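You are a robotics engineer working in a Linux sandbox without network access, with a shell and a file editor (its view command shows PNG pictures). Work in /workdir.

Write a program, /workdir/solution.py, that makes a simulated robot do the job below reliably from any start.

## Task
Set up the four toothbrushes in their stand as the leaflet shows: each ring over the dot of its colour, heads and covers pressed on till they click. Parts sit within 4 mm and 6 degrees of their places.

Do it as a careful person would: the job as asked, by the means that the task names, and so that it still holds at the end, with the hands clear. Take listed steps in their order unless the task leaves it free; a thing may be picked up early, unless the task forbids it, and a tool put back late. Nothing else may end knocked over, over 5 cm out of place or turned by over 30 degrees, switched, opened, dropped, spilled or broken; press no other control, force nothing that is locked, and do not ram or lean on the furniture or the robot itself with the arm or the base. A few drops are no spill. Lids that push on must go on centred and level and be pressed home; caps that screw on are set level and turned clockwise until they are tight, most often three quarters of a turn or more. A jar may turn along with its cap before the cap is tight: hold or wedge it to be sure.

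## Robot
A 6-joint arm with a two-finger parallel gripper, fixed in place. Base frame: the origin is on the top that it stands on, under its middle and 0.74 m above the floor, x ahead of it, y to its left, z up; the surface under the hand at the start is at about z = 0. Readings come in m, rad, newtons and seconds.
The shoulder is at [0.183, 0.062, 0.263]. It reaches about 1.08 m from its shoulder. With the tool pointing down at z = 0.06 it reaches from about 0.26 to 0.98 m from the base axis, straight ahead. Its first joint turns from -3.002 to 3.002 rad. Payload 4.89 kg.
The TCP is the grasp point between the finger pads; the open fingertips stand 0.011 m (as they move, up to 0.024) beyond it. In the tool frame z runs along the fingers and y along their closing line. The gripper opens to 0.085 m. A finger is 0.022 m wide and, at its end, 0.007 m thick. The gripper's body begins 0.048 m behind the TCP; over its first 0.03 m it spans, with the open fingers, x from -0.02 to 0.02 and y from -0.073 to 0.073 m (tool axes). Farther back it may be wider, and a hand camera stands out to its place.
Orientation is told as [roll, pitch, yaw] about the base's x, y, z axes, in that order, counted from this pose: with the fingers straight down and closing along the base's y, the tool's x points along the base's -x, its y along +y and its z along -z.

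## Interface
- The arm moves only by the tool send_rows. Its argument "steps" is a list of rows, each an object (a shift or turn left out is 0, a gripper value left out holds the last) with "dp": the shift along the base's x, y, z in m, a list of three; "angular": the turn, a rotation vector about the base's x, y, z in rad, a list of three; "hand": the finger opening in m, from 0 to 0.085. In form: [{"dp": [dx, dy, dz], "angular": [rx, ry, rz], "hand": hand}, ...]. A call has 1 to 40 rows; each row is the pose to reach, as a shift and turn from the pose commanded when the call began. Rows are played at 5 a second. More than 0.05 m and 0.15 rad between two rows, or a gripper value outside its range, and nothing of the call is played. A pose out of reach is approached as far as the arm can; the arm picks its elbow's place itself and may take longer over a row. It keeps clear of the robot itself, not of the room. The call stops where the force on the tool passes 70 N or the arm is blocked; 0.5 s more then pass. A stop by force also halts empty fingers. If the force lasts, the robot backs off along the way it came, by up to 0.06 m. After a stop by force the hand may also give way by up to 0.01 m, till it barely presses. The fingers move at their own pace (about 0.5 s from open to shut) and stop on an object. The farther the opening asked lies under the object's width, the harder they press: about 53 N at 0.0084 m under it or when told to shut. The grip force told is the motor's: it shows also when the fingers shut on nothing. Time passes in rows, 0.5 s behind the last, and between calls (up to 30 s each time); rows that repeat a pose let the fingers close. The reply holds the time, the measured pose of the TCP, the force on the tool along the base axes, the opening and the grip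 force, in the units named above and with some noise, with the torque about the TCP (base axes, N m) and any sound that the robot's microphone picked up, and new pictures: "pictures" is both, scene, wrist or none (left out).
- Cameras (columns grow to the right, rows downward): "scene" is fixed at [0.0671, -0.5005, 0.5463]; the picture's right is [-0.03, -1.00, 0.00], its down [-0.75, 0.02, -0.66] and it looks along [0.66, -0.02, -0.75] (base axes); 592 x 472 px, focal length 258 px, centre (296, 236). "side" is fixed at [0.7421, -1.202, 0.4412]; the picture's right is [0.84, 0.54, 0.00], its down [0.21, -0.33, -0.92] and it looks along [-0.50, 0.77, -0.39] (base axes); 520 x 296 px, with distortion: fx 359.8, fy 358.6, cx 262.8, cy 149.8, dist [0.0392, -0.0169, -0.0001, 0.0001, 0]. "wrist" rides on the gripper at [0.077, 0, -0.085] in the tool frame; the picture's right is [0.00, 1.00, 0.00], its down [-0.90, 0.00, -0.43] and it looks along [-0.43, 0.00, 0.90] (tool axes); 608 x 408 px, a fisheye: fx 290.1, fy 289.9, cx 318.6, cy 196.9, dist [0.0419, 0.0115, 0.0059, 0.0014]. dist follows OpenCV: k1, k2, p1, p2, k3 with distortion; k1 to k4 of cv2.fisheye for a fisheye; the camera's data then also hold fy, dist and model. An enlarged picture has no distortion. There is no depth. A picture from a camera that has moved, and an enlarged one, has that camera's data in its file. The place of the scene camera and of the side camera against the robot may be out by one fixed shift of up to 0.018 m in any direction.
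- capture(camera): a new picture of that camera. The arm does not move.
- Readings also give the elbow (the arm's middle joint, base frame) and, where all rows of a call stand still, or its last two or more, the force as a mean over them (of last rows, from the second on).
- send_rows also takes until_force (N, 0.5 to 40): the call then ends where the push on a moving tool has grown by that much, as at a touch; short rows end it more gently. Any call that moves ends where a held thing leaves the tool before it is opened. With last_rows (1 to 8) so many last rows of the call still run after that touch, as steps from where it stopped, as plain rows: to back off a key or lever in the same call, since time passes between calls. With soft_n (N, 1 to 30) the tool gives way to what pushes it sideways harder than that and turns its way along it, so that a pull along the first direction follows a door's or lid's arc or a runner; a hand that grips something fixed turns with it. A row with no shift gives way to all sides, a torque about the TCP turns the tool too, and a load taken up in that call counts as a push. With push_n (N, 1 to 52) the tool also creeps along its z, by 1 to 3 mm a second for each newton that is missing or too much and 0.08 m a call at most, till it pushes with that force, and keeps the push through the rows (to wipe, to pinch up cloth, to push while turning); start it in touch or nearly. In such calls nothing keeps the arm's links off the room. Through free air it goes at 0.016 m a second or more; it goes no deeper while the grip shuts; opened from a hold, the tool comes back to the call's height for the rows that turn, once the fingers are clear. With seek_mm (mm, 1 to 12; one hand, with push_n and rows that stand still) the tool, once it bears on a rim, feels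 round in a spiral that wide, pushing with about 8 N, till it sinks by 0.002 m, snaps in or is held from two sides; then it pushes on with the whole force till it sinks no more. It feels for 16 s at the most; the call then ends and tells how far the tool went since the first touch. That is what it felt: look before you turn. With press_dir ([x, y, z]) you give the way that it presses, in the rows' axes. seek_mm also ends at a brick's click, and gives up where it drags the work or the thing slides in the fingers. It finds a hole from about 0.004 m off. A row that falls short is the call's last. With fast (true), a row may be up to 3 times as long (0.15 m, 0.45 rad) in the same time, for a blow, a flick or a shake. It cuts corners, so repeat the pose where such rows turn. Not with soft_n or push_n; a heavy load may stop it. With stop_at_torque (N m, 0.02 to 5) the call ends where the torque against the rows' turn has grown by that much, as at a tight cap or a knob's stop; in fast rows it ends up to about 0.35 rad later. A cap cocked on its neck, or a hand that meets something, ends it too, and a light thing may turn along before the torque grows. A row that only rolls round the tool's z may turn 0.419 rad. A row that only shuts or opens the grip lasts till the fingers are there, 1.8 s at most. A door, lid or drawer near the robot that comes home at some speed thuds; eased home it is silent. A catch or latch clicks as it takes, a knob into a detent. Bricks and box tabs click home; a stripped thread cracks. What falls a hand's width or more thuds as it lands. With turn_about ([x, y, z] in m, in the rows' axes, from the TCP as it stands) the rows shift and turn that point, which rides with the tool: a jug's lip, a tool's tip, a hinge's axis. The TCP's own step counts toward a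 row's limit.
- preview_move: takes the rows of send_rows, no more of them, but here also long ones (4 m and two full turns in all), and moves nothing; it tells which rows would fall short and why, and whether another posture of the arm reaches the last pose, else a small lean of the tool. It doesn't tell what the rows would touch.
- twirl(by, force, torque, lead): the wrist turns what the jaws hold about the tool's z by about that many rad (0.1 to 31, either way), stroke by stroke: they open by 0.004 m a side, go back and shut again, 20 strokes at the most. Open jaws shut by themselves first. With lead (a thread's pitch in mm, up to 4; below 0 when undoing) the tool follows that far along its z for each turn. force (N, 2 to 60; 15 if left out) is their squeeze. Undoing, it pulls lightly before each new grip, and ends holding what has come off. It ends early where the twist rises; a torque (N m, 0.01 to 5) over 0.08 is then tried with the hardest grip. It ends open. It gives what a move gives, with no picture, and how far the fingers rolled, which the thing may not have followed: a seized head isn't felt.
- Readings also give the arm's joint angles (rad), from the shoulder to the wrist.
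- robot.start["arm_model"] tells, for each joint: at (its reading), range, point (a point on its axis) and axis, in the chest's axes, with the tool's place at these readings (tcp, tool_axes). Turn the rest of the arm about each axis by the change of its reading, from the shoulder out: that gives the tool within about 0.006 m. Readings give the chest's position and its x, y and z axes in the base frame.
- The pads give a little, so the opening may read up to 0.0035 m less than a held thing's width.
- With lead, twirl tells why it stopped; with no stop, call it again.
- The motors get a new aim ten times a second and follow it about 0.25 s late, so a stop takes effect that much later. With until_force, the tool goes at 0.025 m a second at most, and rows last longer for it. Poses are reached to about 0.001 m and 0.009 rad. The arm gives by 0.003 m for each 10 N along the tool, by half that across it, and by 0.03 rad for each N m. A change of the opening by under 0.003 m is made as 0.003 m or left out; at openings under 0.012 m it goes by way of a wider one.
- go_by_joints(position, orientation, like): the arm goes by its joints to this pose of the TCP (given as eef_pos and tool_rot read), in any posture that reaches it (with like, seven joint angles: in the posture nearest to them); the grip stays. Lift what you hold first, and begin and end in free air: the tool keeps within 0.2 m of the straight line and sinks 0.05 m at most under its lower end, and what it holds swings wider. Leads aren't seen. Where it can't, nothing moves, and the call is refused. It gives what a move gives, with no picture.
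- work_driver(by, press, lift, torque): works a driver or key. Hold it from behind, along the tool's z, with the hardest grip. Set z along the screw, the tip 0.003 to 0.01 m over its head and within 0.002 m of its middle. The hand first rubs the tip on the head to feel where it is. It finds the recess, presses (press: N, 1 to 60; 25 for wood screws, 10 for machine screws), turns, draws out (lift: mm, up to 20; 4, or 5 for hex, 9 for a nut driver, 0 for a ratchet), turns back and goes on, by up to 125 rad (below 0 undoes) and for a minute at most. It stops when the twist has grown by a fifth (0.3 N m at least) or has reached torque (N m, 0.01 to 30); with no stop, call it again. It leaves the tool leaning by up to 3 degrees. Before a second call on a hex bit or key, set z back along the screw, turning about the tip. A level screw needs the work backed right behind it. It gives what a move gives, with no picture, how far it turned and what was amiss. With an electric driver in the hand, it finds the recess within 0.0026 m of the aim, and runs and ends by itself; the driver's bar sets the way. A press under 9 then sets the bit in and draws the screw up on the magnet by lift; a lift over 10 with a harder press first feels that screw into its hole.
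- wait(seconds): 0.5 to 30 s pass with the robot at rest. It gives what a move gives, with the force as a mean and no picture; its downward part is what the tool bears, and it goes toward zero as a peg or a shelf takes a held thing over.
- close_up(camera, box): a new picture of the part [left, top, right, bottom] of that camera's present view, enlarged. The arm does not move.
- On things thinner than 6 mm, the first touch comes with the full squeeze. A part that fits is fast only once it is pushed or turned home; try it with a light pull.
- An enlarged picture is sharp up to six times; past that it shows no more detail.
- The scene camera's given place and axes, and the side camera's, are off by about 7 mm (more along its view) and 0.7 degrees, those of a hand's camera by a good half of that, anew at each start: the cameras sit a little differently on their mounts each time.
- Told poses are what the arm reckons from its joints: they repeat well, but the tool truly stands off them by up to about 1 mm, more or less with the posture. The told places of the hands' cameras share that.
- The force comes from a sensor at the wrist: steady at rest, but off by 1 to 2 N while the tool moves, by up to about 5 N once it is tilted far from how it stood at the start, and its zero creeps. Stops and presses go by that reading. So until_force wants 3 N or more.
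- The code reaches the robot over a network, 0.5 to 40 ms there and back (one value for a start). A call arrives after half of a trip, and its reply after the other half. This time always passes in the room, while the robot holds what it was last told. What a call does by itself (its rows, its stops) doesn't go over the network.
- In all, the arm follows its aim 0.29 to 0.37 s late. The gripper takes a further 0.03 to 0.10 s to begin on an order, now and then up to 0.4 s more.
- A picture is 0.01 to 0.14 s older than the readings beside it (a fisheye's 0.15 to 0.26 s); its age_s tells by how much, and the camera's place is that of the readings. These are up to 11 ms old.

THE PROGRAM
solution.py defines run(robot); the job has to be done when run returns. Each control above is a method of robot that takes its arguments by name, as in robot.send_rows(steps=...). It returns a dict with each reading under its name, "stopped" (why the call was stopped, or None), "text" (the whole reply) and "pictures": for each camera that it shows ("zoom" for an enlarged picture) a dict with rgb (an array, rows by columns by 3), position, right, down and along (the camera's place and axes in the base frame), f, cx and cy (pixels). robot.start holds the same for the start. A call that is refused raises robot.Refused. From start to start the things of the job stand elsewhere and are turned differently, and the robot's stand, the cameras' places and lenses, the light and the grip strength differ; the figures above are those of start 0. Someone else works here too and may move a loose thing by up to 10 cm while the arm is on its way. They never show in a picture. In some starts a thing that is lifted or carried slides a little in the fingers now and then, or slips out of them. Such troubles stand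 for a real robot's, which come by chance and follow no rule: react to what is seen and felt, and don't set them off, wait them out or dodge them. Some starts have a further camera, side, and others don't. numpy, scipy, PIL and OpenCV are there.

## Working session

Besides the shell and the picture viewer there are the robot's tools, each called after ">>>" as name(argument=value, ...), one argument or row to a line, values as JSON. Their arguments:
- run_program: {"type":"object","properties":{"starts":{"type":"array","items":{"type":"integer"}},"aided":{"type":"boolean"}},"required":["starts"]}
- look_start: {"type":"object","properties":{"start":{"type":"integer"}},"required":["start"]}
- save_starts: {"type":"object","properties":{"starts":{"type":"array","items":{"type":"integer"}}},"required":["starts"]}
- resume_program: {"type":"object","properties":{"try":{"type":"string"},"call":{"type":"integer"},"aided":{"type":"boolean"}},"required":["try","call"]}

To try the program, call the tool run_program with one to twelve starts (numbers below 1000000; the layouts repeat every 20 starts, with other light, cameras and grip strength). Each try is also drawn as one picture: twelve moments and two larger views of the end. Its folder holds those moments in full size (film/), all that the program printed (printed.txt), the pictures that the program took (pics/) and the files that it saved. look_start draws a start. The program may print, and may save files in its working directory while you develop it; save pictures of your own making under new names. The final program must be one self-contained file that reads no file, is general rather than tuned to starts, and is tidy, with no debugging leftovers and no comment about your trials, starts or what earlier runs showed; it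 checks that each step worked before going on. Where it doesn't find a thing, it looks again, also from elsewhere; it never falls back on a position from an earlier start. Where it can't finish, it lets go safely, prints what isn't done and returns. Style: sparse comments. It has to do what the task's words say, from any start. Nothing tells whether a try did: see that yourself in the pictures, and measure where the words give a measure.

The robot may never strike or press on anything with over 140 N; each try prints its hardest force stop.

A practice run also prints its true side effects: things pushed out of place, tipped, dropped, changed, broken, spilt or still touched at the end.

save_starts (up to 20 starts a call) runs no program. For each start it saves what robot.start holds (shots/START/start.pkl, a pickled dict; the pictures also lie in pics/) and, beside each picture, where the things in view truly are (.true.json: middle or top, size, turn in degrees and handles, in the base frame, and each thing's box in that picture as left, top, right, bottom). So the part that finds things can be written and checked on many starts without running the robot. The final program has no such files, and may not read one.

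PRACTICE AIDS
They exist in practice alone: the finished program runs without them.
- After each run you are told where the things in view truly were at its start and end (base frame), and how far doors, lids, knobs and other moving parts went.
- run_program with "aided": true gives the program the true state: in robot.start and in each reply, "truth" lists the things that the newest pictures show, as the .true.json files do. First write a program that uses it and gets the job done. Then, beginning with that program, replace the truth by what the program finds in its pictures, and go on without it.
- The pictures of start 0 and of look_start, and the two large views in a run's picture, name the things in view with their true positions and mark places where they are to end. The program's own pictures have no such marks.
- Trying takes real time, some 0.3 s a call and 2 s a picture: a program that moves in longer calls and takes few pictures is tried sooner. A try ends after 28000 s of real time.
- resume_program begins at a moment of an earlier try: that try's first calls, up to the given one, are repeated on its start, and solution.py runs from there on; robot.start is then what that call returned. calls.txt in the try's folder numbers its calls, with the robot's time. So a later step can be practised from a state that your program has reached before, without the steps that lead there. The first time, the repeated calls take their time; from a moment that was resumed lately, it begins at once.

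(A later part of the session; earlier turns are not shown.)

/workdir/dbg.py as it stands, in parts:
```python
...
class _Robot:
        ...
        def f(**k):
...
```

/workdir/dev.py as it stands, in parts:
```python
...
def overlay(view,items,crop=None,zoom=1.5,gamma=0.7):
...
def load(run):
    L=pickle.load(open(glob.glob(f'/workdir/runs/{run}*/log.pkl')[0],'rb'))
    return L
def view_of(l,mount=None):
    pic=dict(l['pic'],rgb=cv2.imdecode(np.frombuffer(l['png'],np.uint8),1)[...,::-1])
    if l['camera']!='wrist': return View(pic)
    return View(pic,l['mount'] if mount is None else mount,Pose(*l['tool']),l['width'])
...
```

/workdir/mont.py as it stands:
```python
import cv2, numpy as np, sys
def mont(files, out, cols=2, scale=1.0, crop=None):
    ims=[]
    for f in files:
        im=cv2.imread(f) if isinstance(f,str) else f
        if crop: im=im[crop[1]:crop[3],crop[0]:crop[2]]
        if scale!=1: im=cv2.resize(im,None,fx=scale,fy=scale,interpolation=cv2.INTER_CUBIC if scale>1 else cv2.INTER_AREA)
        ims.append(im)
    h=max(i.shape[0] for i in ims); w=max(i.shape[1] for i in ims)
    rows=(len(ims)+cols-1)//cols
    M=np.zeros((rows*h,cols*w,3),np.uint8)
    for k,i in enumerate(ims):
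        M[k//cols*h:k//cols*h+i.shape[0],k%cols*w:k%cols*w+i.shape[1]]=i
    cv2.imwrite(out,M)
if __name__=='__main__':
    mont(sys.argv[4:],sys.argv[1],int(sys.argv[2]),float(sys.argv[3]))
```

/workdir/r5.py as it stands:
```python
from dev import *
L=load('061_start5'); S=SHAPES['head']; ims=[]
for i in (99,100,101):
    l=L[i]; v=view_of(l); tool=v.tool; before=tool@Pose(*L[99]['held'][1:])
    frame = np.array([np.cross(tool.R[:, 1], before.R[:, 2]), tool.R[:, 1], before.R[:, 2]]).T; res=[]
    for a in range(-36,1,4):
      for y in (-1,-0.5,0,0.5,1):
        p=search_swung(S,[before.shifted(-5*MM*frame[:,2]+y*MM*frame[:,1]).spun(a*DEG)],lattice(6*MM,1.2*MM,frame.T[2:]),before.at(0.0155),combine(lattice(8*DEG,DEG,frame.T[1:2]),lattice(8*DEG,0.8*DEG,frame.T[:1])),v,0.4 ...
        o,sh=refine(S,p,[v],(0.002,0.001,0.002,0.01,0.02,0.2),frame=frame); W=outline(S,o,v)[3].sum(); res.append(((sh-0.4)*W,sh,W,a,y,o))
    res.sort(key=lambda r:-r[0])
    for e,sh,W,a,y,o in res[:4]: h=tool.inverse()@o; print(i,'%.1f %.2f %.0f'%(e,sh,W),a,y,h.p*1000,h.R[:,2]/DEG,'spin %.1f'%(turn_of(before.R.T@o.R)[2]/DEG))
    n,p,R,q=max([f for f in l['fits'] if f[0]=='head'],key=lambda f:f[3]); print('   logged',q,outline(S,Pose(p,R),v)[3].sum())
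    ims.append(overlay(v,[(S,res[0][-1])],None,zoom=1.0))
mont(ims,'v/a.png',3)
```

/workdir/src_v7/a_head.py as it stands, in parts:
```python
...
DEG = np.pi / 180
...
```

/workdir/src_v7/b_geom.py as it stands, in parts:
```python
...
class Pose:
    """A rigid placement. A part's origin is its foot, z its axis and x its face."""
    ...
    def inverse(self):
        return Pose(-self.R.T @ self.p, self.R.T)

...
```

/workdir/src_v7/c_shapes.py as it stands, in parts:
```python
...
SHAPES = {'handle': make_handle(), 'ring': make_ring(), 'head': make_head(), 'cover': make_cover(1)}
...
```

```bash
cd /workdir && cp solution_v7_plain.py solution.py && cat src/c_shapes.py src/d_view.py
```

```text
# ---------------------------------------------------------------- the parts (mm)

# The stand and the trays face along x, like the parts in them.
HOLES = np.array([(0, y, 8) for y in (-90, -30, 30, 90)]) * MM
DOTS = HOLES[:, None] + np.array([(31.5, 0, 28.2), (-31.5, 0, 28.2)]) * MM
SIDE_DOTS = HOLES[:, None] + np.array([(38, 0, 10), (-38, 0, 10)]) * MM
STAND_HALF, TRAY_HALF = np.array([38, 125]) * MM, np.array([75, 125]) * MM
TRAY_FLOOR, TRAY_RIM, TRAY_WALL, CUP_TOP, TALLEST = np.array([4.4, 11.6, 2.4, 24, 208]) * MM
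BACK_ROW, FRONT_ROW = (np.array([(x, y, 4.4) for y in (-90, -30, 30, 90)]) * MM for x in (-38, 38))
BOARD = Pose(4.5 * MM * Z, turn(-30 * DEG * Y))
COLOURS = {'blue': (75, 135, 210), 'pink': (230, 135, 170), 'green': (90, 180, 95), 'orange': (240, 135, 45)}


class Shape:
    """Round pieces (foot, axis, length, r0, r1, bore), circles and lines, in a thing's frame."""

    def __init__(self, length, radius, clear=False):
        self.length, self.radius, self.clear = length * MM, radius * MM, clear
        self.pieces, self.circles, self.lines = [], [], []

    def piece(self, z0, z1, r0, r1=None, bore=0.0, foot=(0, 0, 0), axis=Z):
        r1 = r0 if r1 is None else r1
        self.pieces.append(((foot + axis * z0) * MM, axis, (z1 - z0) * MM, r0 * MM, r1 * MM, bore * MM))

    def circle(self, z, r, foot=(0, 0, 0), axis=Z, weight=1.0):
        self.circles.append(((foot + axis * z) * MM, axis, r * MM, weight))

    def rectangle(self, z, half, corner):
        for a, b, side in ((0, 1, 1), (0, 1, -1), (1, 0, 1), (1, 0, -1)):
            ends = np.full((2, 3), float(z))
            ends[:, a], ends[:, b] = (corner - half[a], half[a] - corner), side * half[b]
            self.lines.append(ends * MM)


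def make_stand():
    s = Shape(36, 0, clear=True)
    for dot in DOTS.reshape(-1, 3):
        s.circle(0, 4.6, dot / MM)
    return s


def make_tray():
    s = Shape(11.6, 0, clear=True)
    s.rectangle(11.6, TRAY_HALF / MM, 16)
    s.rectangle(11.6, (TRAY_HALF - TRAY_WALL) / MM, 16)
    return s


def make_leaflet():
    """The board's outline. It leans back from its foot."""
    s, corners = Shape(264, 0, clear=True), BOARD([(0, -0.21, 0), (0, 0.21, 0), (0, 0.21, 0.3), (0, -0.21, 0.3)])
    s.lines = [corners[[i, i - 1]] for i in range(4)]
    return s


def make_handle():
    s = Shape(147, 13.6)
    for piece in ((0, 83, 13.6), (83, 112, 13.6, 13), (112, 117, 10.2), (117, 118, 10.2, 9.2),
                  (118, 126, 5.5), (126, 127, 5.5, 4.5), (127, 146.2, 2), (146.2, 147, 2, 1.35)):
        s.piece(*piece)
    for z, r in ((112, 13), (117, 10.2), (118, 9.2), (126, 5.5), (127, 4.5)):
        s.circle(z, r)
    s.circle(146.2, 2, weight=3)
    s.circle(147, 1.35, weight=3)
    return s


def make_ring():
    s = Shape(8.3, 9.35)
    s.piece(0, 8.3, 9.35, bore=5.95)
    for z, r in itertools.product((0, 8.3), (5.95, 9.35)):
        s.circle(z, r)
    return s


def make_stem(foot_weight):
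    """As much of a head as looks the same from all sides."""
    s = Shape(65.5, 6.6)
    for piece in ((0, 23, 6.6), (23, 30, 6.6, 5.35), (30, 37, 5.35, 4.3), (37, 43.5, 4.3, 3.4), (43.5, 54, 3.4)):
        s.piece(*piece)
    s.circle(0, 6.6, weight=foot_weight)
    return s


def make_head():
    s, disc = make_stem(3), np.array([0, 0, 58.6])
    s.piece(-2.7, 1.95, 6.5, foot=disc, axis=X)
    s.circle(-2.7, 6.5, disc, X, weight=1.5)
    s.circle(1.95, 6.5, disc, X, weight=1.5)
    for count, r in ((11, 4.37), (5, 1.82)):
        for a in np.arange(count) * 2 * np.pi / count:
            foot = disc + r * np.array([0, np.cos(a), np.sin(a)])
            s.piece(1.95, 7.9, 1.0, foot=foot, axis=X)
            s.circle(7.9, 1.0, foot, X, weight=0.5)
    return s


def make_cover(end_weight):
    s = Shape(86, 13, clear=True)
    s.piece(0, 84.5, 12.95)
    s.piece(0, 82.4, 10.6)
    for z, r, weight in ((0, 12.95, 1), (0, 10.6, 1), (82.5, 10.55, 2), (84.6, 12.55, 1.5), (86.1, 10.2, 1)):
        s.circle(z, r, weight=weight * end_weight)
    return s


STAND, TRAY, LEAFLET, STEM, TUBE = make_stand(), make_tray(), make_leaflet(), make_stem(1), make_cover(0.35)
SHAPES = {'handle': make_handle(), 'ring': make_ring(), 'head': make_head(), 'cover': make_cover(1)}


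def laid(shape):
    """The pose of a shape that lies along x with its middle over the origin."""
    return Pose((-shape.length / 2, 0, shape.radius), turn(Y * np.pi / 2))


def finger_tip(opening):
    """How far the fingertips stand beyond the TCP."""
    return np.sqrt((57.5 * MM) ** 2 - (opening / 2 - 5.5 * MM) ** 2) - 33 * MM


# ---------------------------------------------------------------- pictures

class View:
    """A picture with its camera; `mount` corrects the told place and axes of the camera."""

    def __init__(self, picture, mount=np.zeros(6), tool=None, opening=0.0):
        self.rgb = np.ascontiguousarray(picture['rgb'])
        self.tool, self.opening = tool, opening
        u, _, vt = np.linalg.svd(np.array([picture[k] for k in ('right', 'down', 'along')], float))
        self.told = Pose(picture['position'], (u @ vt).T)
        self.focal = np.array([picture['f'], picture.get('fy', picture['f'])])
        self.centre = np.array([picture['cx'], picture['cy']]) - 0.5
        self.model, self.dist = picture.get('model'), picture.get('dist')
        self.size = np.array(self.rgb.shape[1::-1])
        self.tone = np.sqrt(self.rgb.astype(np.float32) + 6)
        self.heed, self.slopes = np.ones(self.rgb.shape[:2], np.float32), {}
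        self.remount(mount)

    def remount(self, mount):
        self.pose = self.told @ Pose(mount[3:], turn(mount[:3]))
        return self

    def project(self, points):
        q = (np.asarray(points) - self.pose.p) @ self.pose.R
        r = np.maximum(np.hypot(q[..., 0], q[..., 1]), 1e-9)
        if self.model == 'fisheye':
            t = np.arctan2(r, q[..., 2])
            gain = t * np.polyval([*self.dist[3::-1], 1], t * t) / r
        else:
            gain = 1 / np.maximum(q[..., 2], 1e-6)
            if self.dist is not None:
                gain = gain * np.polyval([self.dist[1], self.dist[0], 1], np.minimum(r * gain, 1.2) ** 2)
        return q[..., :2] * gain[..., None] * self.focal + self.centre

    def inside(self, pixels, border=2):
        return ((pixels >= border) & (pixels <= self.size - 1 - border)).all(-1)

    def scale(self, point):
        """Pixels for each metre at that point."""
        across = unit(np.cross(point - self.pose.p, self.pose.R[:, 1])) * MM
        return np.linalg.norm(self.project(point + across) - self.project(point)) / MM

    def overlook(self, points):
        """From now on, edges within the hull of these points do not count."""
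        hull = cv2.convexHull(self.project(points).round().astype(np.int32))
        cv2.fillConvexPoly(self.heed, hull, 0)
        cv2.polylines(self.heed, [hull], True, 0, 4)
        self.slopes.clear()

    def colours(self, points):
        return sample(self.rgb, self.project(points)).astype(float)

    def behind_fingers(self, points):
        if self.tool is None:
            return np.zeros(points.shape[:-1], bool)
        w, tip = self.opening / 2, finger_tip(self.opening)
        eye = self.tool.inverse()(self.pose.p)
        ray = self.tool.inverse()(points) - eye
        ray[np.abs(ray) < 1e-9] = 1e-9
        hidden = np.zeros(points.shape[:-1], bool)
        boxes = [((-0.012, w + 0.0002, tip - 0.039), (0.012, w + 0.012, tip + 0.001)),
                 ((-0.02, w + 0.002, -0.08), (0.02, w + 0.05, tip - 0.038)),
                 ((-0.01, w + 0.002, tip - 0.04), (0.01, w + 0.022, tip - 0.012)),
                 ((-0.03, 0, -0.1), (0.03, 0.07, -0.06))]
        for (low, high), side in itertools.product(boxes, (1, -1)):
            t = (np.array([low, high])[:, None] * (1, side, 1) - eye) / ray.reshape(-1, 3)
            enter, leave = t.min(0).max(-1), t.max(0).min(-1)
            hidden |= ((enter < leave) & (enter < 1) & (leave > 0)).reshape(hidden.shape)
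        return hidden


def sample(image, pixels):
    flat = pixels.reshape(-1, 2).astype(np.float32)
    rows = np.resize(flat, (len(flat) // 1024 + 1, 1024, 2))
    out = cv2.remap(image, rows, None, cv2.INTER_LINEAR)
    return out.reshape(-1, *image.shape[2:])[:len(flat)].reshape(*pixels.shape[:-1], *image.shape[2:])


def hidden_by(shape, pose, points, eye):
    """Which of the points the shape hides from the eye."""
    if shape.clear:
        return np.zeros(len(points), bool)
    start = pose.inverse()(points)
    ray = unit(pose.inverse()(eye) - start)
    foot, axis, length, r0, r1, bore = (np.array(column) for column in zip(*shape.pieces))
    offset = start[:, None] - foot
    s, ds = (offset * axis).sum(-1), ray @ axis.T + 1e-12
    offset, across = offset - s[..., None] * axis, ray[:, None] - ds[..., None] * axis
    a, b = (across ** 2).sum(-1) + 1e-12, (offset * across).sum(-1)

    def chord(radius):
        root = np.sqrt(np.maximum(b * b - a * ((offset ** 2).sum(-1) - radius ** 2), 0))
        return (-b - root) / a, (-b + root) / a

    ends = np.array([0.05 * MM - s, length - 0.05 * MM - s]) / ds
    enter, leave = chord(np.minimum(r0, r1) - 0.05 * MM)
    enter, leave = np.maximum(np.maximum(enter, ends.min(0)), 0), np.minimum(leave, ends.max(0))
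    free = chord(bore + 0.05 * MM)
    through = (bore > 0) & (free[0] <= enter) & (leave <= free[1])
    return ((enter < leave) & ~through).any(-1)


def outline(shape, pose, view, others=()):
    """The edges that the view should show: points, their pixels, normals there and weights."""
    eye = pose.inverse()(view.pose.p)
    points, tangents, weights = [], [], []
    for centre, axis, r, weight in shape.circles:
        a = np.linspace(0, 2 * np.pi, int(np.clip(r * 5000, 8, 40)), endpoint=False)[:, None]
        u = unit(np.cross(axis, eye - centre))
        v = np.cross(axis, u)
        points.append(centre + r * (np.cos(a) * u + np.sin(a) * v))
        tangents.append(np.cos(a) * v - np.sin(a) * u)
        weights.append(np.full(len(a), weight))
    for a, b in shape.lines:
        points.append(np.linspace(a, b, 30))
        tangents.append(np.tile(unit(b - a), (30, 1)))
        weights.append(np.ones(30))
    for foot, axis, length, r0, r1, _ in shape.pieces:
        along = (eye - foot) @ axis
        towards = eye - foot - along * axis
        cosine = (r0 + (r1 - r0) * along / length) / np.linalg.norm(towards)
        if abs(cosine) > 0.9 or length < 2 * MM:
            continue
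        count = int(np.clip(length / (2 * MM), 3, 22))
        t = (np.arange(count)[:, None] + 0.5) / count
        for side in (1, -1):
            out = cosine * unit(towards) + side * np.sqrt(1 - cosine ** 2) * np.cross(axis, unit(towards))
            line = length * axis + (r1 - r0) * out
            points.append(foot + r0 * out + t * line)
            tangents.append(np.tile(unit(line), (count, 1)))
            weights.append(np.full(count, 1.5 if r0 > 1.5 * MM else 0.5))
    points, tangents, weights = pose(np.vstack(points)), np.vstack(tangents) @ pose.R.T, np.hstack(weights)
    pixels = view.project(points)
    keep = view.inside(pixels, 6) & ~view.behind_fingers(points)
    for other, place in [(shape, pose), *others]:
        keep &= ~hidden_by(other, place, points, view.pose.p)
    along = unit(view.project(points[keep] + tangents[keep] * 0.1 * MM) - pixels[keep])
    return points[keep], pixels[keep], along[:, ::-1] * (1, -1), weights[keep]


def edge_strength(view, pixels, normals, blur):
    """0 to 1: how clear an edge with that normal lies at each pixel."""
    blur = round(blur, 1)
    if blur not in view.slopes:
        smooth = cv2.GaussianBlur(view.tone, (0, 0), blur)
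        gx, gy = (cv2.Sobel(smooth, cv2.CV_32F, *d, scale=blur / 8) for d in ((1, 0), (0, 1)))
        tensor = np.dstack([(gx * gx).sum(2), (gx * gy).sum(2), (gy * gy).sum(2)])
        view.slopes[blur] = tensor * view.heed[..., None], max(6 * np.median(tensor[..., 0] + tensor[..., 2]), 0.003)
    tensor, floor = view.slopes[blur]
    xx, xy, yy = np.moveaxis(sample(tensor, pixels), -1, 0)
    nx, ny = normals[..., 0], normals[..., 1]
    energy = np.maximum(xx * nx * nx + 2 * xy * nx * ny + yy * ny * ny, 0)
    return energy / (xx + yy + floor) * energy / (xx + yy + 1e-9), energy


def best_fit(fits):
    return max(fits, key=lambda fit: fit[1])


def search(shape, poses, shifts, views, blur, others=()):
    """The pose and shift whose outline lies best on the pictures' edges, and its score."""
    best = (poses[0], 0.0)
    for pose in poses:
        scores = np.zeros(len(shifts))
        for view in views:
            points, _, normals, weights = outline(shape, pose, view, others)
            if len(points) >= 12:
                sigma = max(1.0, blur * view.scale(pose.at(shape.length / 2)))
                clarity, _ = edge_strength(view, view.project(points + shifts[:, None]), normals, sigma)
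                scores += clarity @ weights / weights.sum() / len(views)
        if scores.max() > best[1]:
            best = (pose.shifted(shifts[scores.argmax()]), scores.max())
    return best


def search_swung(shape, poses, slides, pivot, turns, view, chance):
    """For each pose, the slide and then the turn about the pivot that put most of its outline on edges.
    The best come first; `chance` is the share that a wrong outline may get."""
    found, swings = [], Rotation.from_rotvec(-turns).as_matrix()[:, None]
    for pose in poses:
        points, _, normals, weights = outline(shape, pose, view)
        if len(points) >= 12:
            pixels = view.project((points + slides[:, None] - pivot) @ swings + pivot)
            clarity, _ = edge_strength(view, pixels, normals, max(1.0, 0.4 * MM * view.scale(pivot)))
            scores = (clarity - chance) @ weights
            i, k = np.unravel_index(scores.argmax(), scores.shape)
            found.append((pose.shifted(slides[k]).swung(pivot, turns[i]), scores[i, k]))
    return [pose for pose, _ in sorted(found, key=lambda fit: -fit[1])]


def nearest_edges(view, pixels, normals, reach):
    """For each pixel, the way along its normal to the likeliest edge, and that edge's clarity."""
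    steps = np.linspace(-2, 2, 33) * reach
    clarity, energy = edge_strength(view, pixels[:, None] + steps[:, None] * normals[:, None],
                                    normals[:, None], float(np.clip(round(reach / 3), 1, 3)))
    left, mid, right = energy[:, :-2], energy[:, 1:-1], energy[:, 2:]
    peaks = (mid > left) & (mid >= right)
    merit = peaks * clarity[:, 1:-1] * mid ** 0.25 * np.exp(-0.5 * (steps[1:-1] / reach) ** 2)
    i, k = np.arange(len(pixels)), merit.argmax(1)
    bend = np.minimum(left[i, k] - 2 * mid[i, k] + right[i, k], -1e-9)
    way = steps[k + 1] + np.clip(0.5 * (left[i, k] - right[i, k]) / bend, -1, 1) * (steps[1] - steps[0])
    return way, clarity[i, k + 1] * peaks[i, k]


def refine(shape, pose, views, spread, prior=None, frame=np.eye(3), others=()):
    """Fits the outline to the edges. `spread` is how far the pose may lie from the prior:
    three shifts and three turns along the frame's axes. Returns the pose and the share that fits."""
    prior, share = prior or pose, 0.0
    for reach in np.array([1.0, 0.7, 0.5, 0.35, 0.25, 0.2, 0.2]) * MM:
        rows, ways, trust, counts = [], [], [], []
        for view in views:
            points, pixels, normals, weights = outline(shape, pose, view, others)
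            if len(points) < 12:
                continue
            scale = view.scale(pose.at(shape.length / 2))
            way, clarity = nearest_edges(view, pixels, normals, max(reach * scale, 1.0))
            slope = np.stack([((view.project(points + 0.1 * MM * e) - pixels) * normals).sum(1)
                              for e in np.eye(3)], 1) / (0.1 * MM * scale)
            rows.append(np.hstack([slope @ frame, np.cross(points - pose.p, slope) @ frame]))
            ways.append(way / scale)
            trust.append(clarity * weights / weights.sum())
            counts.append(np.full(len(way), max(reach, 1.0 / scale)))
        if not rows:
            return pose, 0.0
        rows, ways, trust, width = np.vstack(rows), np.hstack(ways), np.hstack(trust), np.hstack(counts)
        off = np.r_[(pose.p - prior.p) @ frame, turn_of(pose.R @ prior.R.T) @ frame]
        pull, step = 1 / np.array(spread) ** 2, np.zeros(6)
        for _ in range(4):
            fitting = trust / (1 + (2 * (ways - rows @ step) / width) ** 2) ** 2
            w = fitting * 30 / (width / 2) ** 2
            step = np.linalg.solve(rows.T * w @ rows + np.diag(pull), rows.T @ (w * ways) - pull * off)
        pose = Pose(pose.p + frame @ step[:3], turn(frame @ step[3:]) @ pose.R)
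        share = (trust * (np.abs(ways - rows @ step) < width)).sum() / len(views)
    return pose, share
```

```bash
cd /workdir && sed -n 1,75p src/h_job.py; echo ...; sed -n 625,700p src/h_job.py; echo ...; sed -n 850,1119p src/h_job.py
```

```text
# ---------------------------------------------------------------- what is known of the table

@dataclass(frozen=True)
class Kind:
    """How a part is held, put on and told in a picture. Lengths are in m."""
    width: float
    opening: float
    squeeze: float
    low: float  # the pads may bear from this height over its foot
    high: float  # to this one
    seat: float  # where its foot ends, over the handle's foot
    gate: float  # where its foot passes the way in
    slack: float  # it goes freely till it is this far over its seat
    tiers: tuple  # radius and top of each part of its hull
    good_fit: float  # shares of its outline that lie on edges
    least_fit: float
    lying_fit: float
    faced: bool = False
    clicks: bool = False
    bias: float = 0.0
    sway: float = 0.003

    @property
    def hand(self):
        """Points on the open hand, and on the fingertips once they have closed on the part."""
        closed = hand_points(self.width + 2 * MM)
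        return np.vstack([hand_points(self.opening), closed[closed[:, 2] > 0.015]])


KINDS = {
    'handle': Kind(width=0.0267, opening=0.037, squeeze=0.018, low=0.086, high=0.112, seat=0.0, gate=0.028,
                   slack=-0.004, tiers=((0.0136, 0.113), (0.0102, 0.118), (0.0055, 0.147)),
                   good_fit=0.52, least_fit=0.34, lying_fit=0.46, faced=True),
    'ring': Kind(width=0.0184, opening=0.028, squeeze=0.012, low=0.0012, high=0.009, seat=0.118, gate=0.127,
                 slack=-0.004, tiers=((0.0094, 0.009),), good_fit=0.58, least_fit=0.5, lying_fit=0.2),
    'head': Kind(width=0.013, opening=0.024, squeeze=0.0, low=0.008, high=0.023, seat=0.127, gate=0.147,
                 slack=0.014, tiers=((0.009, 0.066),), good_fit=0.56, least_fit=0.4, lying_fit=0.36,
                 faced=True, clicks=True, sway=0.015),
    'cover': Kind(width=0.0255, opening=0.040, squeeze=0.017, low=0.052, high=0.084, seat=0.112, gate=0.193,
                  slack=0.009, tiers=((0.013, 0.086),), good_fit=0.4, least_fit=0.26, lying_fit=0.3,
                  clicks=True, bias=0.0015),
}
STEPS = list(KINDS)


class Part:
    """`pose` is where the part was last seen, `place` the hole that it stands in or over."""

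    def __init__(self, name, pose, colour=None):
        self.name, self.pose, self.colour = name, pose, colour
        self.kind, self.shape = KINDS[name], SHAPES[name]
        self.place, self.fast, self.lost, self.face_unseen = None, False, False, name == 'handle'
        self.tries, self.searches, self.bumps, self.margin = 12, 0, [], 0.5 * MM

    @property
    def lying(self):
        return self.pose.tilt > 45 * DEG

    @property
    def middle(self):
        return self.pose.at(self.shape.length / 2)

    @property
    def way_out(self):
        """The shift that takes the fingers from their grip to clear above the part."""
        return max(0.04, self.shape.length - self.kind.low + 0.014) * (Z if self.lying else self.pose.R[:, 2])

    def faced(self, pose, view):
        """The pose, for a handle turned to where the view shows its button."""
        turned = see_button(pose, view) if self.name == 'handle' else None
        self.face_unseen &= turned is None
        return turned or pose

...
            part.margin = min(part.margin + 1.5 * MM, 5 * MM)
            raise Trouble('the fingers met something on the way down')
        arm.grip(part.kind.squeeze)
        if abs(arm.width - part.kind.width) > 0.003:
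            arm.grip(part.kind.opening)
            raise Trouble('the fingers did not close on it')
        self.held, self.in_hand = part, arm.tool.inverse() @ part.pose
        self.in_hand.p[1] = 0

    def pick(self, part, goal):
        for _ in range(3):
            grip, before = self.plan_grip(part, goal), part.pose
            self.hover(part, part.pose @ grip)
            self.confirm(part)
            if apart(part.pose, before) < 0.003:
                break
        self.grasp(part, part.pose @ grip)

    def held_guesses(self, before, frame, view):
        """Rough poses of the held part: as it was, shifted between the pads, and slid and swung in them."""
        part, (ahead, across, along) = self.held, frame.T[:, None]
        for reach, slide in ((2, 0), (4, 14)):
            shifts = combine(lattice(reach * MM, 0.6 * MM, ahead), lattice(1.5 * MM, 0.5 * MM, across),
                             lattice(slide * MM, 2 * MM, along))
            yield search(part.shape, [before], shifts, [view], 0.5 * MM)[0]
        height = (part.kind.low + part.kind.high) / 2
        step = min(0.7 * MM / max(height, part.shape.length - height), 2 * DEG)
        turns = combine(lattice(12 * DEG, step, across), lattice(4 * DEG, step, ahead))
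        spins = np.arange(-42, 43, 6) * DEG if part.name == 'head' else [0]
        poses = [before.shifted(-5 * MM * along[0]).spun(a) for a in spins]
        yield from search_swung(part.shape, poses, lattice(10 * MM, 1.2 * MM, along), before.at(height), turns,
                                view, part.kind.least_fit)[:2]

    def see_held(self, view):
        """Measures how the part now sits in the fingers; tells by how much it has moved, if that shows."""
        part, tool = self.held, self.arm.tool
        before, fits = tool @ self.in_hand, []
        frame = np.array([np.cross(tool.R[:, 1], before.R[:, 2]), tool.R[:, 1], before.R[:, 2]]).T
        spread = (0.002, 0.001, 0.002, 0.01, 0.02, 0.2 if part.kind.faced else 1e-4)
        for guess in self.held_guesses(before, frame, view):
            pose, share = best_fit(refine(part.shape, spun, [view], spread, frame=frame)
                                   for spun in likely_spins(part.shape, guess, [view], 12 * DEG))
            fits.append((pose, (share - part.kind.least_fit) * outline(part.shape, pose, view)[3].sum()))
            if share > part.kind.good_fit:
                break
        pose, evidence = best_fit(fits)
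        if evidence <= 0:
            return None
        pose = part.faced(pose, view)
        self.in_hand = tool.inverse() @ pose
        return apart(pose, before)

    def release(self):
        arm, part, held = self.arm, self.held, self.arm.tool @ self.in_hand
        part.pose, part.face_unseen, self.held = held, part.name == 'handle', None
        if not part.lying:
            part.pose = upright(held.p, held.yaw)
            if part.place is None:
                part.pose.p[2] = self.floor(held.p)
            elif part.fast or not part.kind.clicks:
                part.pose.p[2] = self.home(part, part.place).p[2]
        arm.grip(part.kind.opening)
        arm.follow([arm.tool.shifted(part.way_out)], step=0.02, hold=1)

    # standing up what has fallen

    def links_clear(self, tool):
        """Whether the arm can lean the tool like that with its wrist clear of everything."""
        joints = self.arm.solve(tool)
        if joints is None or not self.arm.reaches(*(tool.shifted(Z * z) for z in (0.04, 0.08, 0.14, 0.2, 0))):
            return False
        pivots = self.arm.chain(joints)[2]
        links = np.linspace(pivots[2:5], pivots[3:6], 8).reshape(-1, 3)
        return links[:, 2].min() > 0.07 and clearance(links, self.blocks()) > 0.058

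    def plan_rescue(self, part):
...

    def best_turn(self, part, goal):
        """How far the goal must turn for the hand's sake; a round part goes on with the camera in front."""
        spins = np.arange(-18, 18) * 10 * DEG
        tools = [goal.spun(a) @ self.in_hand.inverse() for a in spins]
        room = self.room(tools, part, goal)
        if part.kind.faced:
            costs = np.abs(spins) + 10 * (room < 2 * MM)
        else:
            facing = np.cos([tool_angles(tool.R)[0] - self.stand.yaw for tool in tools])
            costs = (np.maximum(0.012 - room, 0) / 0.003) ** 2 + facing
        for i in np.argsort(costs):
            if self.arm.reaches(tools[i].shifted(Z * (part.kind.gate - part.kind.seat + 0.03)), tools[i]):
                return spins[i]
        raise Trouble('its place is out of reach')

    def see_target(self, part, place, view):
        """Where the part's way in truly is, as a shift from where it should be."""
        if part.name == 'handle':
            pose, share = fit_level(STAND, self.stand, view, 0.006, 1.5 * DEG, self.others())
            if share < 0.4:
                raise Trouble('the stand is not where it was')
            return (pose(HOLES[place]) - self.stand(HOLES[place])) * (1, 1, 0)
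        below = self.member('head' if part.name == 'cover' else 'handle', place)
        others, start = self.others(below), self.home(below, place)
        start = upright([*below.pose.p[:2], start.p[2]], below.pose.yaw)
        pose, _ = search(below.shape, [start], lattice(4 * MM, 0.5 * MM), [view], 0.4 * MM, others)
        spread = (0.002, 0.002, 1e-4, below.kind.sway, below.kind.sway, 0.05)
        pose, share = refine(below.shape, pose, [view], spread, others=others)
        if share < below.kind.least_fit:
            raise Trouble('the brush is not where it was')
        return (pose.at(part.kind.gate - below.kind.seat) - self.stand(HOLES[place])) * (1, 1, 0)

    def carry(self, part, place):
        """Brings the part over its place and measures both. Returns the pose that it is to take."""
        arm, kind, home = self.arm, part.kind, self.home(part, place)
        goal = home.spun(self.best_turn(part, home))
        for higher in (0, 0.006, 0.012, 0.003):
            self.travel(goal.shifted(Z * (kind.gate - kind.seat + 0.028 + higher)) @ self.in_hand.inverse())
            if arm.width < kind.width - 0.004:
                raise Dropped('it slipped out of the fingers')
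            below = self.stand(DOTS[place]) if part.name == 'handle' else part.box(goal.shifted(-0.015 * Z))
            view = arm.picture(np.vstack([part.box(arm.tool @ self.in_hand), below]))
            moved = self.see_held(view)
            off = self.see_target(part, place, view)
            if moved is not None and moved < 0.003:
                return goal.shifted(off)
            if kind.faced:
                goal = home.spun(self.best_turn(part, home))
        raise Trouble('it does not sit firmly in the fingers')

    def height(self, goal):
        return (self.arm.tool @ self.in_hand).p[2] - goal.p[2]

    def enter(self, part, goal):
        """Lowers the part through its way in; tells whether it went. A cover keeps off the bristles at first."""
        arm, kind = self.arm, part.kind
        bias = self.stand.R[:, 0] * kind.bias
        above = goal.shifted(bias + Z * (kind.gate - kind.seat + 2 * MM)) @ self.in_hand.inverse()
        arm.follow([above], step=0.02, hold=1)
        arm.settle(above, self.in_hand.p)
        free = arm.force[2]
        arm.shift(-6 * MM * Z)
        if arm.force[2] - free < 3:
            inside = arm.tool.shifted(Z * (kind.slack - self.height(goal)) - bias)
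            arm.follow([inside], step=0.003, hold=1, until_force=5)
            if self.height(goal) < max(kind.slack, -0.002) + 0.0045:
                return True
        arm.follow([above], step=0.02, hold=0)
        return False

    def put(self, part, place):
        """Where the part meets an edge, the robot looks again and feels round for the way in."""
        circle = np.array([(np.cos(a), np.sin(a), 0) for a in np.arange(6) * np.pi / 3]) * MM
        part.place = None
        self.arm.follow([self.arm.tool.shifted(part.way_out)], step=0.015, hold=1)
        for offsets in ([0], [0, *circle], [0, *2 * circle]):
            goal = self.carry(part, place)
            if any(self.enter(part, goal.shifted(off)) for off in offsets):
                part.place = place
                return
        raise Trouble('it would not go in')

    def twist(self, angle):
        """Turns the held part about its axis, as far towards that angle as the hand can follow; tells how far."""
        part, held = self.held, self.arm.tool @ self.in_hand
        tools = [held.spun(a) @ self.in_hand.inverse() for a in np.linspace(0, angle, int(abs(angle) / 0.1) + 2)[1:]]
        rooms = self.room(tools, part, held)
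        free = [room > MM and self.arm.solve(tool) is not None for tool, room in zip(tools, rooms)]
        tools = tools[:(free + [False]).index(False)]
        if tools:
            self.arm.follow(tools, hold=1)
        return wrap((self.arm.tool @ self.in_hand).yaw - held.yaw)

    def face(self, part):
        """Turns the part on its place to face the front; tells whether it does."""
        for _ in range(3):
            self.see_held(self.arm.picture(part.box(self.arm.tool @ self.in_hand)))
            held = self.arm.tool @ self.in_hand
            if np.linalg.norm((held.p - self.home(part, part.place).p)[:2]) > 0.005:
                part.place = None
                raise Trouble('it missed its place')
            angle = wrap(self.stand.yaw - held.yaw)
            if abs(angle) > DEG:
                self.twist(angle)
            if abs(angle) < 3 * DEG:
                return True
        return False

    def press(self, part):
        arm, home = self.arm, self.home(part, part.place)
        free, clicks = arm.force[2], arm.clicks
        while arm.force[2] - free < (10 if arm.clicks > clicks else 52) and self.height(home) > -0.007:
            arm.shift(-4 * MM * Z)
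        part.fast = arm.clicks > clicks
        arm.send([Pose([*arm.aim.p[:2], arm.tool.p[2]], arm.aim.R)] * 2)

    def tamp(self, ring, place):
        """Pushes a ring that hangs askew on its handle down onto its seat."""
        arm, home = self.arm, self.member('handle', place).pose @ upright(Z * ring.kind.seat)
        arm.opening = 0.0145
        self.in_hand = Pose(Z * (ring.shape.length + finger_tip(arm.opening)), DOWN).inverse()
        tool = home.spun(self.best_turn(ring, home)) @ self.in_hand.inverse()
        self.travel(tool.shifted(0.04 * Z))
        arm.follow([tool], step=0.002, hold=0, until_force=6)
        ring.lose()

    # checking

    def misturns(self, place):
        """How far the handle, and the head once it is fast, face away from the front."""
        parts = [self.member(name, place) for name in ('handle', 'head')]
        return [wrap(part.pose.yaw - self.stand.yaw) for part in parts if part and part.fast == part.kind.clicks]

    def check_handle(self, place, side=None):
        """Measures the handle anew; a head that is fast has turned with it."""
        handle, head = self.member('handle', place), self.member('head', place)
        before, handle.face_unseen = handle.pose.yaw, True
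        seen = self.locate(handle, side)
        self.find_face(handle)
        if head and head.fast:
            head.pose = head.pose.spun(handle.pose.yaw - before)
        for part in self.parts:
            if not seen and handle.face_unseen and part.place == place:
                part.lose()

    def sits_right(self, part):
        """Whether the part is home; the topmost part of a brush also answers for the way it faces."""
        if part.place is None or not self.is_on(part.name, part.place):
            return False
        turns = self.misturns(part.place)
        straight = abs(np.mean(turns)) < 2.5 * DEG and np.abs(turns).max() < 5.5 * DEG
        later = STEPS[STEPS.index(part.name) + 1:]
        covered = any(self.is_on(name, part.place) and KINDS[name].clicks for name in later)
        home = np.linalg.norm(part.pose.p - self.home(part, part.place).p) < 3.5 * MM
        return covered or home and (straight or part.name == 'ring')

    # the whole

    def choose(self, name, place):
        """The part that is on that brush already, else a fallen one, else the nearest."""
        colour = list(self.dots)[place]
        free = [part for part in self.parts
                if part.name == name and part.place is None and part.colour in (None, colour) and part.tries > 0]
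        return self.member(name, place) or min(free, default=None, key=lambda part: (
            not (part.lost or part.lying), np.linalg.norm(part.pose.p - self.stand.p)))

    def fit_on(self, part, place):
        if part.name == 'ring' and self.is_over(part, place) and not self.member('head', place):
            self.tamp(part, place)
        if part.lost:
            self.search_for(part, place)
            if part.place is not None and (part.name == 'ring' or self.sits_right(part)):
                return
        elif part.lying:
            self.confirm(part)
        if part.lying:
            self.stand_up(part)
        self.pick(part, self.home(part, place))
        if part.fast:
            turned = self.twist(-np.mean(self.misturns(place)))
            for other in (self.member('handle', place), self.member('head', place)):
                other.pose = other.pose.spun(turned)
        else:
            if part.place is None:
                self.put(part, place)
            if (not part.kind.faced or self.face(part)) and part.kind.clicks:
                self.press(part)
        self.release()
        if part.name != 'handle':
            self.check_handle(place)
        self.confirm(part)

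    def recover(self, part, place, trouble):
        """Leaves the hand empty and high, and looks what has changed."""
        self.wary = True
        if self.held and isinstance(trouble, Dropped):
            fallen, self.held = self.held, None
            fallen.pose = self.arm.tool @ self.in_hand
            fallen.lose()
            self.arm.grip(fallen.kind.opening)
        elif self.held and self.held.place is not None:
            self.release()
        elif isinstance(trouble, HemmedIn) and (part.lying or part.name == 'ring'):
            self.make_room(part)
        self.go_up()
        self.review()
        if self.held:
            self.park()
        if part.name != 'handle' and self.is_on('handle', place):
            self.check_handle(place, self.stand.yaw + np.pi)

    def install(self, part, place):
        """Works on one part of one brush till it sits right or its tries are used up."""
        trouble = None
        while trouble or part.tries > 0 and self.is_ready(part.name, place) and not self.sits_right(part):
            try:
                if trouble:
                    self.recover(part, place, trouble)
                    trouble = None
                else:
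                    part.tries -= 1
                    self.fit_on(part, place)
            except Trouble as error:
                part.tries -= 5 if isinstance(error, Missing) else bool(trouble)
                trouble = self.faults[part.name, place] = error
                if part.tries < -8:
                    raise

    def build(self, place, names):
        for name in names:
            if part := self.choose(name, place):
                self.install(part, place)

    def work(self):
        """Each step of the leaflet is done on all four brushes, after a check of the steps before it."""
        self.survey()
        far_first = np.argsort(-np.linalg.norm(self.stand(HOLES) - self.trays[0].p, axis=1))
        for step, place in itertools.product(range(len(STEPS)), far_first):
            self.build(place, STEPS[:step + 1])
        for place in range(4):
            if self.is_on('handle', place):
                self.check_handle(place, self.stand.yaw + np.pi)
            self.build(place, STEPS)
        self.overview(self.stand.at(0.15))

    def give_up(self):
        """Sets down what the hand still holds, and lifts the hand."""
        with suppress(Trouble):
            if self.held:
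                self.arm.follow([self.arm.tool.shifted(-self.arm.tool.p[2] * Z)], step=0.005, until_force=4)
                self.release()
        self.go_up()

    def report(self):
        for (place, colour), name in itertools.product(enumerate(self.dots or ()), STEPS):
            part = self.member(name, place)
            if not (part and self.sits_right(part)):
                otherwise = 'it does not sit right' if part else 'it was not put on'
                print(f'The {name} of the {colour} brush is not done: {self.faults.get((name, place), otherwise)}.')


def run(robot):
    job = Job(robot)
    try:
        job.work()
    except Exception as trouble:
        print(f'The job is not finished: {trouble}.')
        job.give_up()
    job.report()
```

```bash
cd /workdir && cat dev.py | head -70; cat hd_show.py; grep -n "def likely_spins" -A14 src/*.py; time python3 r5.py
```

```text
import glob,pickle
from mont import mont
exec(''.join(open(f).read() for f in sorted(glob.glob('/workdir/src/[a-h]_*.py'))))
np.set_printoptions(precision=2,suppress=True,linewidth=200)
def overlay(view,items,crop=None,zoom=1.5,gamma=0.7):
    im=(255*(view.rgb[...,::-1]/255.)**gamma).astype(np.uint8); o=np.zeros(2)
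    if crop:
        uv=np.vstack([outline(s,p,view)[1] for s,p in items]); c=(uv.min(0)+uv.max(0))/2; h=(uv.max(0)-uv.min(0)).max()/2+12
        o=c-h; zoom=crop/(2*h)
        im=cv2.warpAffine(im,np.array([[zoom,0,-o[0]*zoom],[0,zoom,-o[1]*zoom]]),(crop,crop),flags=cv2.INTER_CUBIC)
    else: im=cv2.warpAffine(im,np.array([[zoom,0,0],[0,zoom,0.]]),(int(view.size[0]*zoom),int(view.size[1]*zoom)),flags=cv2.INTER_CUBIC)
    for s,p in items:
        for uv in outline(s,p,view,[i for i in items if i[1] is not p])[1]:
            cv2.circle(im,tuple(np.round((uv-o)*zoom*16).astype(int).tolist()),16,(0,0,255),-1,cv2.LINE_AA,4)
    return im
def show(p): return '%s yaw %.1f tilt %.2f'%(p.p*1000,p.yaw/DEG,p.tilt/DEG)
MOUNT0=np.r_[np.radians([0.02,0.73,0.43]),np.array([-1.9,2.3,-3.27])/1000]
def old(run,i,w=0.085):
    l=pickle.load(open(f'/workdir/runs/{run}/log.pkl','rb'))[i]
    return View(l['pic'],MOUNT0,Pose(l['p'],l['R']),w)
ALL={**SHAPES,'stand':STAND,'tray':TRAY,'stem':STEM,'tube':TUBE,'leaflet':LEAFLET}
def load(run):
    L=pickle.load(open(glob.glob(f'/workdir/runs/{run}*/log.pkl')[0],'rb'))
    return L
def view_of(l,mount=None):
    pic=dict(l['pic'],rgb=cv2.imdecode(np.frombuffer(l['png'],np.uint8),1)[...,::-1])
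    if l['camera']!='wrist': return View(pic)
    return View(pic,l['mount'] if mount is None else mount,Pose(*l['tool']),l['width'])
def sheet(run,ids,cols=3,size=608,marks=True,out='/workdir/v/a.png',crop=False):
    L=load(run); ims=[]
    for i in ids:
        v=view_of(L[i]); items=[(ALL[n],Pose(p,R)) for n,p,R,q in L[i]['fits']] if marks else []
        im=overlay(v,items,size if crop and items else None,zoom=size/608); cv2.putText(im,str(i),(3,20),0,0.7,(0,255,0),2); ims.append(im)
    mont(ims,out,cols)
import os,sys
from dev import *
import dev,types
name,mode=sys.argv[1:3]; ids=[int(k) for k in sys.argv[3].split(',')]
D=pickle.load(open(f'/tmp/held_{name}.pkl','rb'))
if os.environ.get('NEW'): dev.os=os; exec(open(os.environ['NEW']).read(),vars(dev))
src=open('hd_eval.py').read(); body=src[src.index('def one(k):'):src.index('    j.taken')]
exec(body+'    return l,v,j\n')
ims=[]; old=dev.refine
for k in ids:
    l,v,j=one(k); fits=[]
    def r(*a,**kk): o=old(*a,**kk); fits.append((a[0],o)); return o
    dev.refine=r; j.see_held(v); dev.refine=old
    good=v.tool@Pose(*l['held'][1:]); print(k,'good',Pose(*l['held'][1:]).p*1000)
    for s,(o,sh) in fits: h=v.tool.inverse()@o; print('    %.2f'%sh,h.p*1000,turn_of(good.R.T@o.R)/DEG)
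    im=overlay(v,[(SHAPES[name],best_fit([f for s,f in fits if s is SHAPES[name]])[0])],450); cv2.putText(im,str(k),(3,20),0,0.7,(0,255,0),2); ims.append(im)
mont(ims,'v/a.png',4)
src/g_find.py:65:def likely_spins(shape, pose, views, swing):
src/g_find.py-66-    """A head's pose spun within the swing to where its bristles fit best and, as tufts look alike, to either side."""
src/g_find.py-67-    if shape is not SHAPES['head']:
src/g_find.py-68-        return [pose]
src/g_find.py-69-    poses = [pose.spun(a) for a in lattice(swing, 4 * DEG, [(1,)])[:, 0]]
src/g_find.py-70-    best, _ = search(shape, poses, lattice(MM, 0.5 * MM, pose.R.T[:2]), views, 0.3 * MM)
src/g_find.py-71-    return [best.spun(a * DEG) for a in (0, 5, -5)]
src/g_find.py-72-
src/g_find.py-73-
src/g_find.py-74-def fit_lying(shape, guess, views, others):
src/g_find.py-75-    """Fits a lying part to two views, either end first. Returns the pose and the share that fits."""
src/g_find.py-76-    rough, half, fits = STEM if shape is SHAPES['head'] else shape, shape.length / 2, []
src/g_find.py-77-    for start in (guess, guess.swung(guess.at(half), Z * np.pi)):
src/g_find.py-78-        along = start.R[:, 2]
src/g_find.py-79-        shifts = combine(lattice(0.3 * shape.length + 0.004, 1.5 * MM, [along]),
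99 47.1 0.58 256 -12 0 [-1.94  0.15 38.76] [  3.92  -2.71 -57.1 ] spin -19.1
99 42.7 0.57 258 -16 -1 [-1.85  0.11 38.54] [  4.   -2.6 -57.1] spin -18.6
99 36.1 0.54 254 -24 -1 [-2.37  0.07 39.48] [  3.57  -2.52 -57.13] spin -20.9
99 30.5 0.52 258 -12 -1 [-2.15  0.07 39.05] [  3.92  -2.56 -57.1 ] spin -17.2
   logged 0.496996642276338 211.5
100 66.9 0.69 234 -24 -1 [-1.69  0.42 38.11] [  4.2   -2.52 -57.09] spin -19.6
100 66.0 0.68 234 -16 0.5 [-1.85  0.44 38.46] [  3.99  -2.53 -57.1 ] spin -19.5
100 65.2 0.68 234 -20 -0.5 [-1.9   0.41 38.54] [  3.95  -2.49 -57.1 ] spin -19.3
100 54.4 0.64 224 -16 -1 [-1.24 -0.38 37.95] [  3.87  -1.72 -57.14] spin -19.3
   logged 0.6290838781125254 203.5
101 48.0 0.63 210 -16 -1 [ 0.33 -0.52 41.39] [ -0.97  -1.29 -57.27] spin -19.0
101 34.7 0.55 229 -20 -0.5 [ 0.01  0.3  39.14] [  1.37  -2.23 -57.24] spin -19.0
101 34.1 0.57 200 -24 -0.5 [ 1.2 -0.4 39.4] [ -1.66  -1.21 -57.26] spin -21.3
101 34.1 0.55 228 -20 -1 [ 0.49  0.15 39.05] [  0.98  -2.03 -57.25] spin -18.3
   logged 0.49085435620317697 196.5
real	0m18.916s
user	0m18.260s
sys	0m1.358s
```

View /workdir/v/a.png

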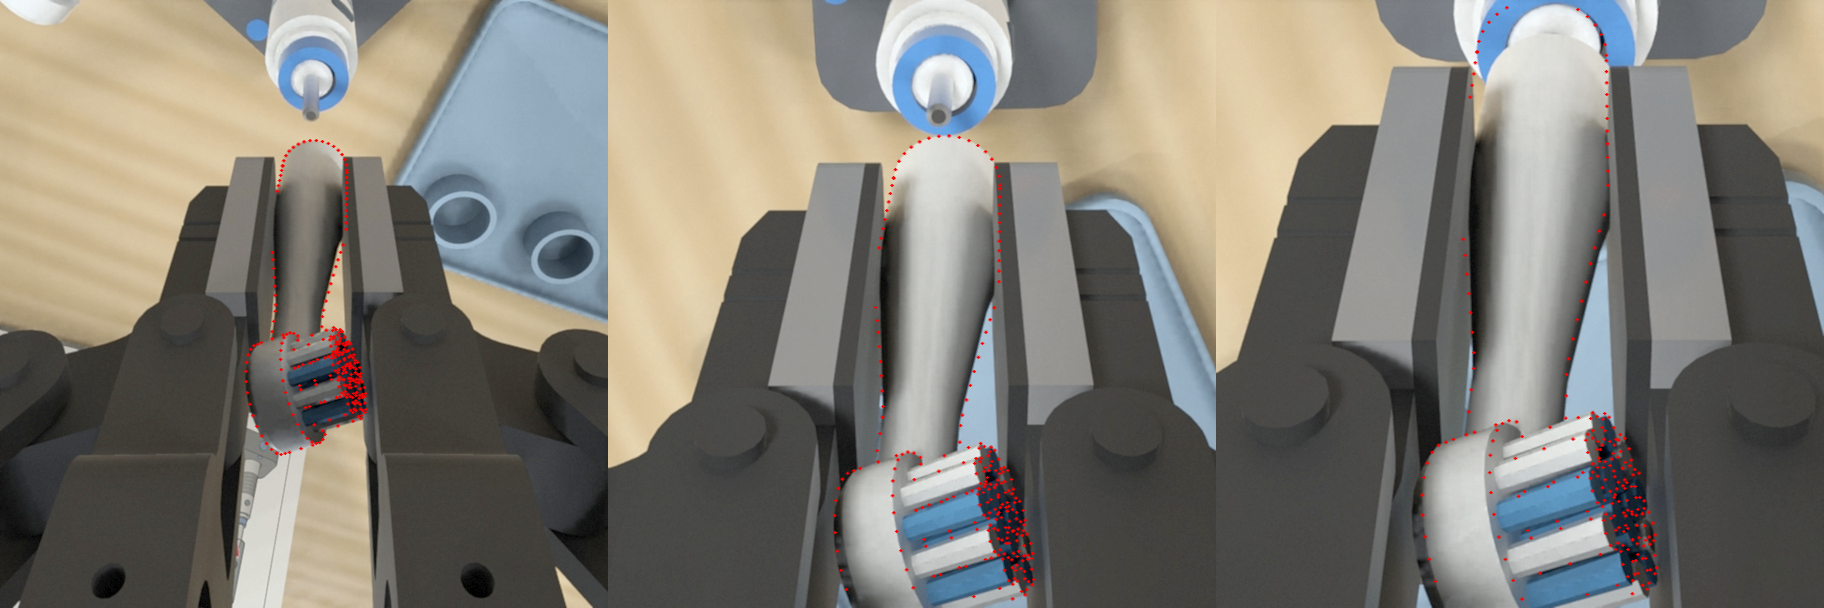

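```bash
cd /workdir && cat > r5b.py <<'E'
from dev import *
L=load('061_start5'); S=SHAPES['head']; ims=[]
for i in (99,100,101):
    l=L[i]; v=view_of(l)
    n,p,R,q=max([f for f in l['fits'] if f[0]=='head'],key=lambda f:f[3]); h=v.tool.inverse()@Pose(p,R); print(i,q,h.p*1000,h.R[:,2]/DEG,h.R[:,0]); print('  prior',Pose(*l['held'][1:]).p*1000,Pose(*l['held'][1:]).R[:,0])
    ims.append(overlay(v,[(S,Pose(p,R))],None,zoom=1.0))
mont(ims,'v/a.png',3)
E
python3 r5b.py; grep -n "def box" -A12 src/h_job.py; grep -n "def picture" -A22 src/f_arm.py; cat hd_make.py; cat x_slide.py
```

```text
99 0.496996642276338 [-5.74 -0.14 44.99] [ 11.34  -0.98 -56.15] [ 0.04  1.   -0.01]
  prior [ 0.    0.   32.49] [0.71 0.71 0.  ]
100 0.6290838781125254 [-5.61  0.19 44.85] [ 11.36  -0.8  -56.15] [ 0.03  1.   -0.01]
  prior [-5.74 -0.14 44.99] [ 0.04  1.   -0.01]
101 0.49085435620317697 [-9.6   0.46 58.03] [ 11.1   -0.61 -56.21] [ 0.01  1.   -0.01]
  prior [-5.61  0.19 44.85] [ 0.03  1.   -0.01]
90:    def box(self, pose=None, margin=0.0):
91-        r, length = self.shape.radius + margin, self.shape.length
92-        return (pose or self.pose)(list(itertools.product((-r, r), (-r, r), (-margin / 2, length + margin / 2))))
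93-
94-
95-class Table:
96-    """The things on the table. The robot's hand and what it holds are the Job's business."""
97-
98-    def __init__(self):
99-        self.stand, self.dots = None, None
100-        self.trays, self.fixtures, self.parts = [], [], []
101-        self.held = None
102-
160:    def picture(self, points=None):
161-        """A wrist picture, enlarged round the points if any are given."""
162-        if points is None:
163-            picture = self.robot.capture(camera='wrist')['pictures']['wrist']
164-        else:
165-            self.eye.told = self.tool @ self.eye_in_tool
166-            pixels = self.eye.remount(self.mount).project(points)
167-            half = np.clip(np.ptp(pixels, axis=0).max() / 2 + 6, 34, 200)
168-            middle = np.clip((pixels.min(0) + pixels.max(0)) / 2, half, self.eye.size - half)
169-            box = [int(v) for v in (*(middle - half), *(middle + half))]
170-            picture = self.robot.close_up(camera='wrist', box=box)['pictures']['zoom']
171-        return View(picture, self.mount, self.tool, self.width)
from dev import *
out=[]
for f in sorted(glob.glob('runs/*/log.pkl')):
    if int(f.split('/')[1][:3])<24: continue
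    try: L=pickle.load(open(f,'rb'))
    except Exception as e: continue
    for i,l in enumerate(L):
        if not isinstance(l,dict) or not l.get('held') or not l.get('truth') or l['camera']!='wrist': continue
        name=l['held'][0]
        if not any(x[0]==name for x in l['fits'][:1]): continue
        tool=Pose(*l['tool']); mid=(tool@Pose(*l['held'][1:])).at(SHAPES[name].length/2)
        T=[x for x in l['truth'] if name in x['name']]
        if not T: continue
        t=min(T,key=lambda x:np.linalg.norm(x['centre']-mid))
        if np.linalg.norm(t['centre']-mid)>0.025: continue
        out.append(dict(l,truth=t,run=f.split('/')[1],i=i))
import collections; print(collections.Counter(l['held'][0] for l in out))
pickle.dump(out,open('/tmp/held.pkl','wb'))
# ---- development wrapper: takes parts higher up than the program believes
_grasp=Job.grasp; _seen=set(); _rng3=np.random.default_rng(0)
def _grasp2(s,part,tool):
    if part.place is not None or part.lying or id(part) in _seen or _rng3.random()>dict(head=1,handle=0.4,ring=0.4,cover=0.4)[part.name]: return _grasp(s,part,tool)
    _seen.add(id(part)); up=_rng3.uniform(*dict(head=(5,12),handle=(5,13),ring=(2,5),cover=(5,13))[part.name]); a=_rng3.uniform(-20,20)*(part.name=='head'); t=_rng3.uniform(-4,4)*(part.name=='head')
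    _say('LET GO slide',part.name,'%.1f mm spin %.0f tilt %.1f'%(up,a,t))
    _grasp(s,part,tool.swung(part.pose.at(0.016),tool.R[:,1]*t*DEG).swung(part.pose.p,Z*a*DEG).shifted(Z*up*MM))
    s.in_hand=tool.inverse()@part.pose; s.in_hand.p[1]=0
Job.grasp=_grasp2
_run3=run
def run(robot):
    global _rng3
    _rng3=np.random.default_rng(int(robot.start['pictures']['scene']['rgb'][::7,::7].sum())); _run3(robot)
```

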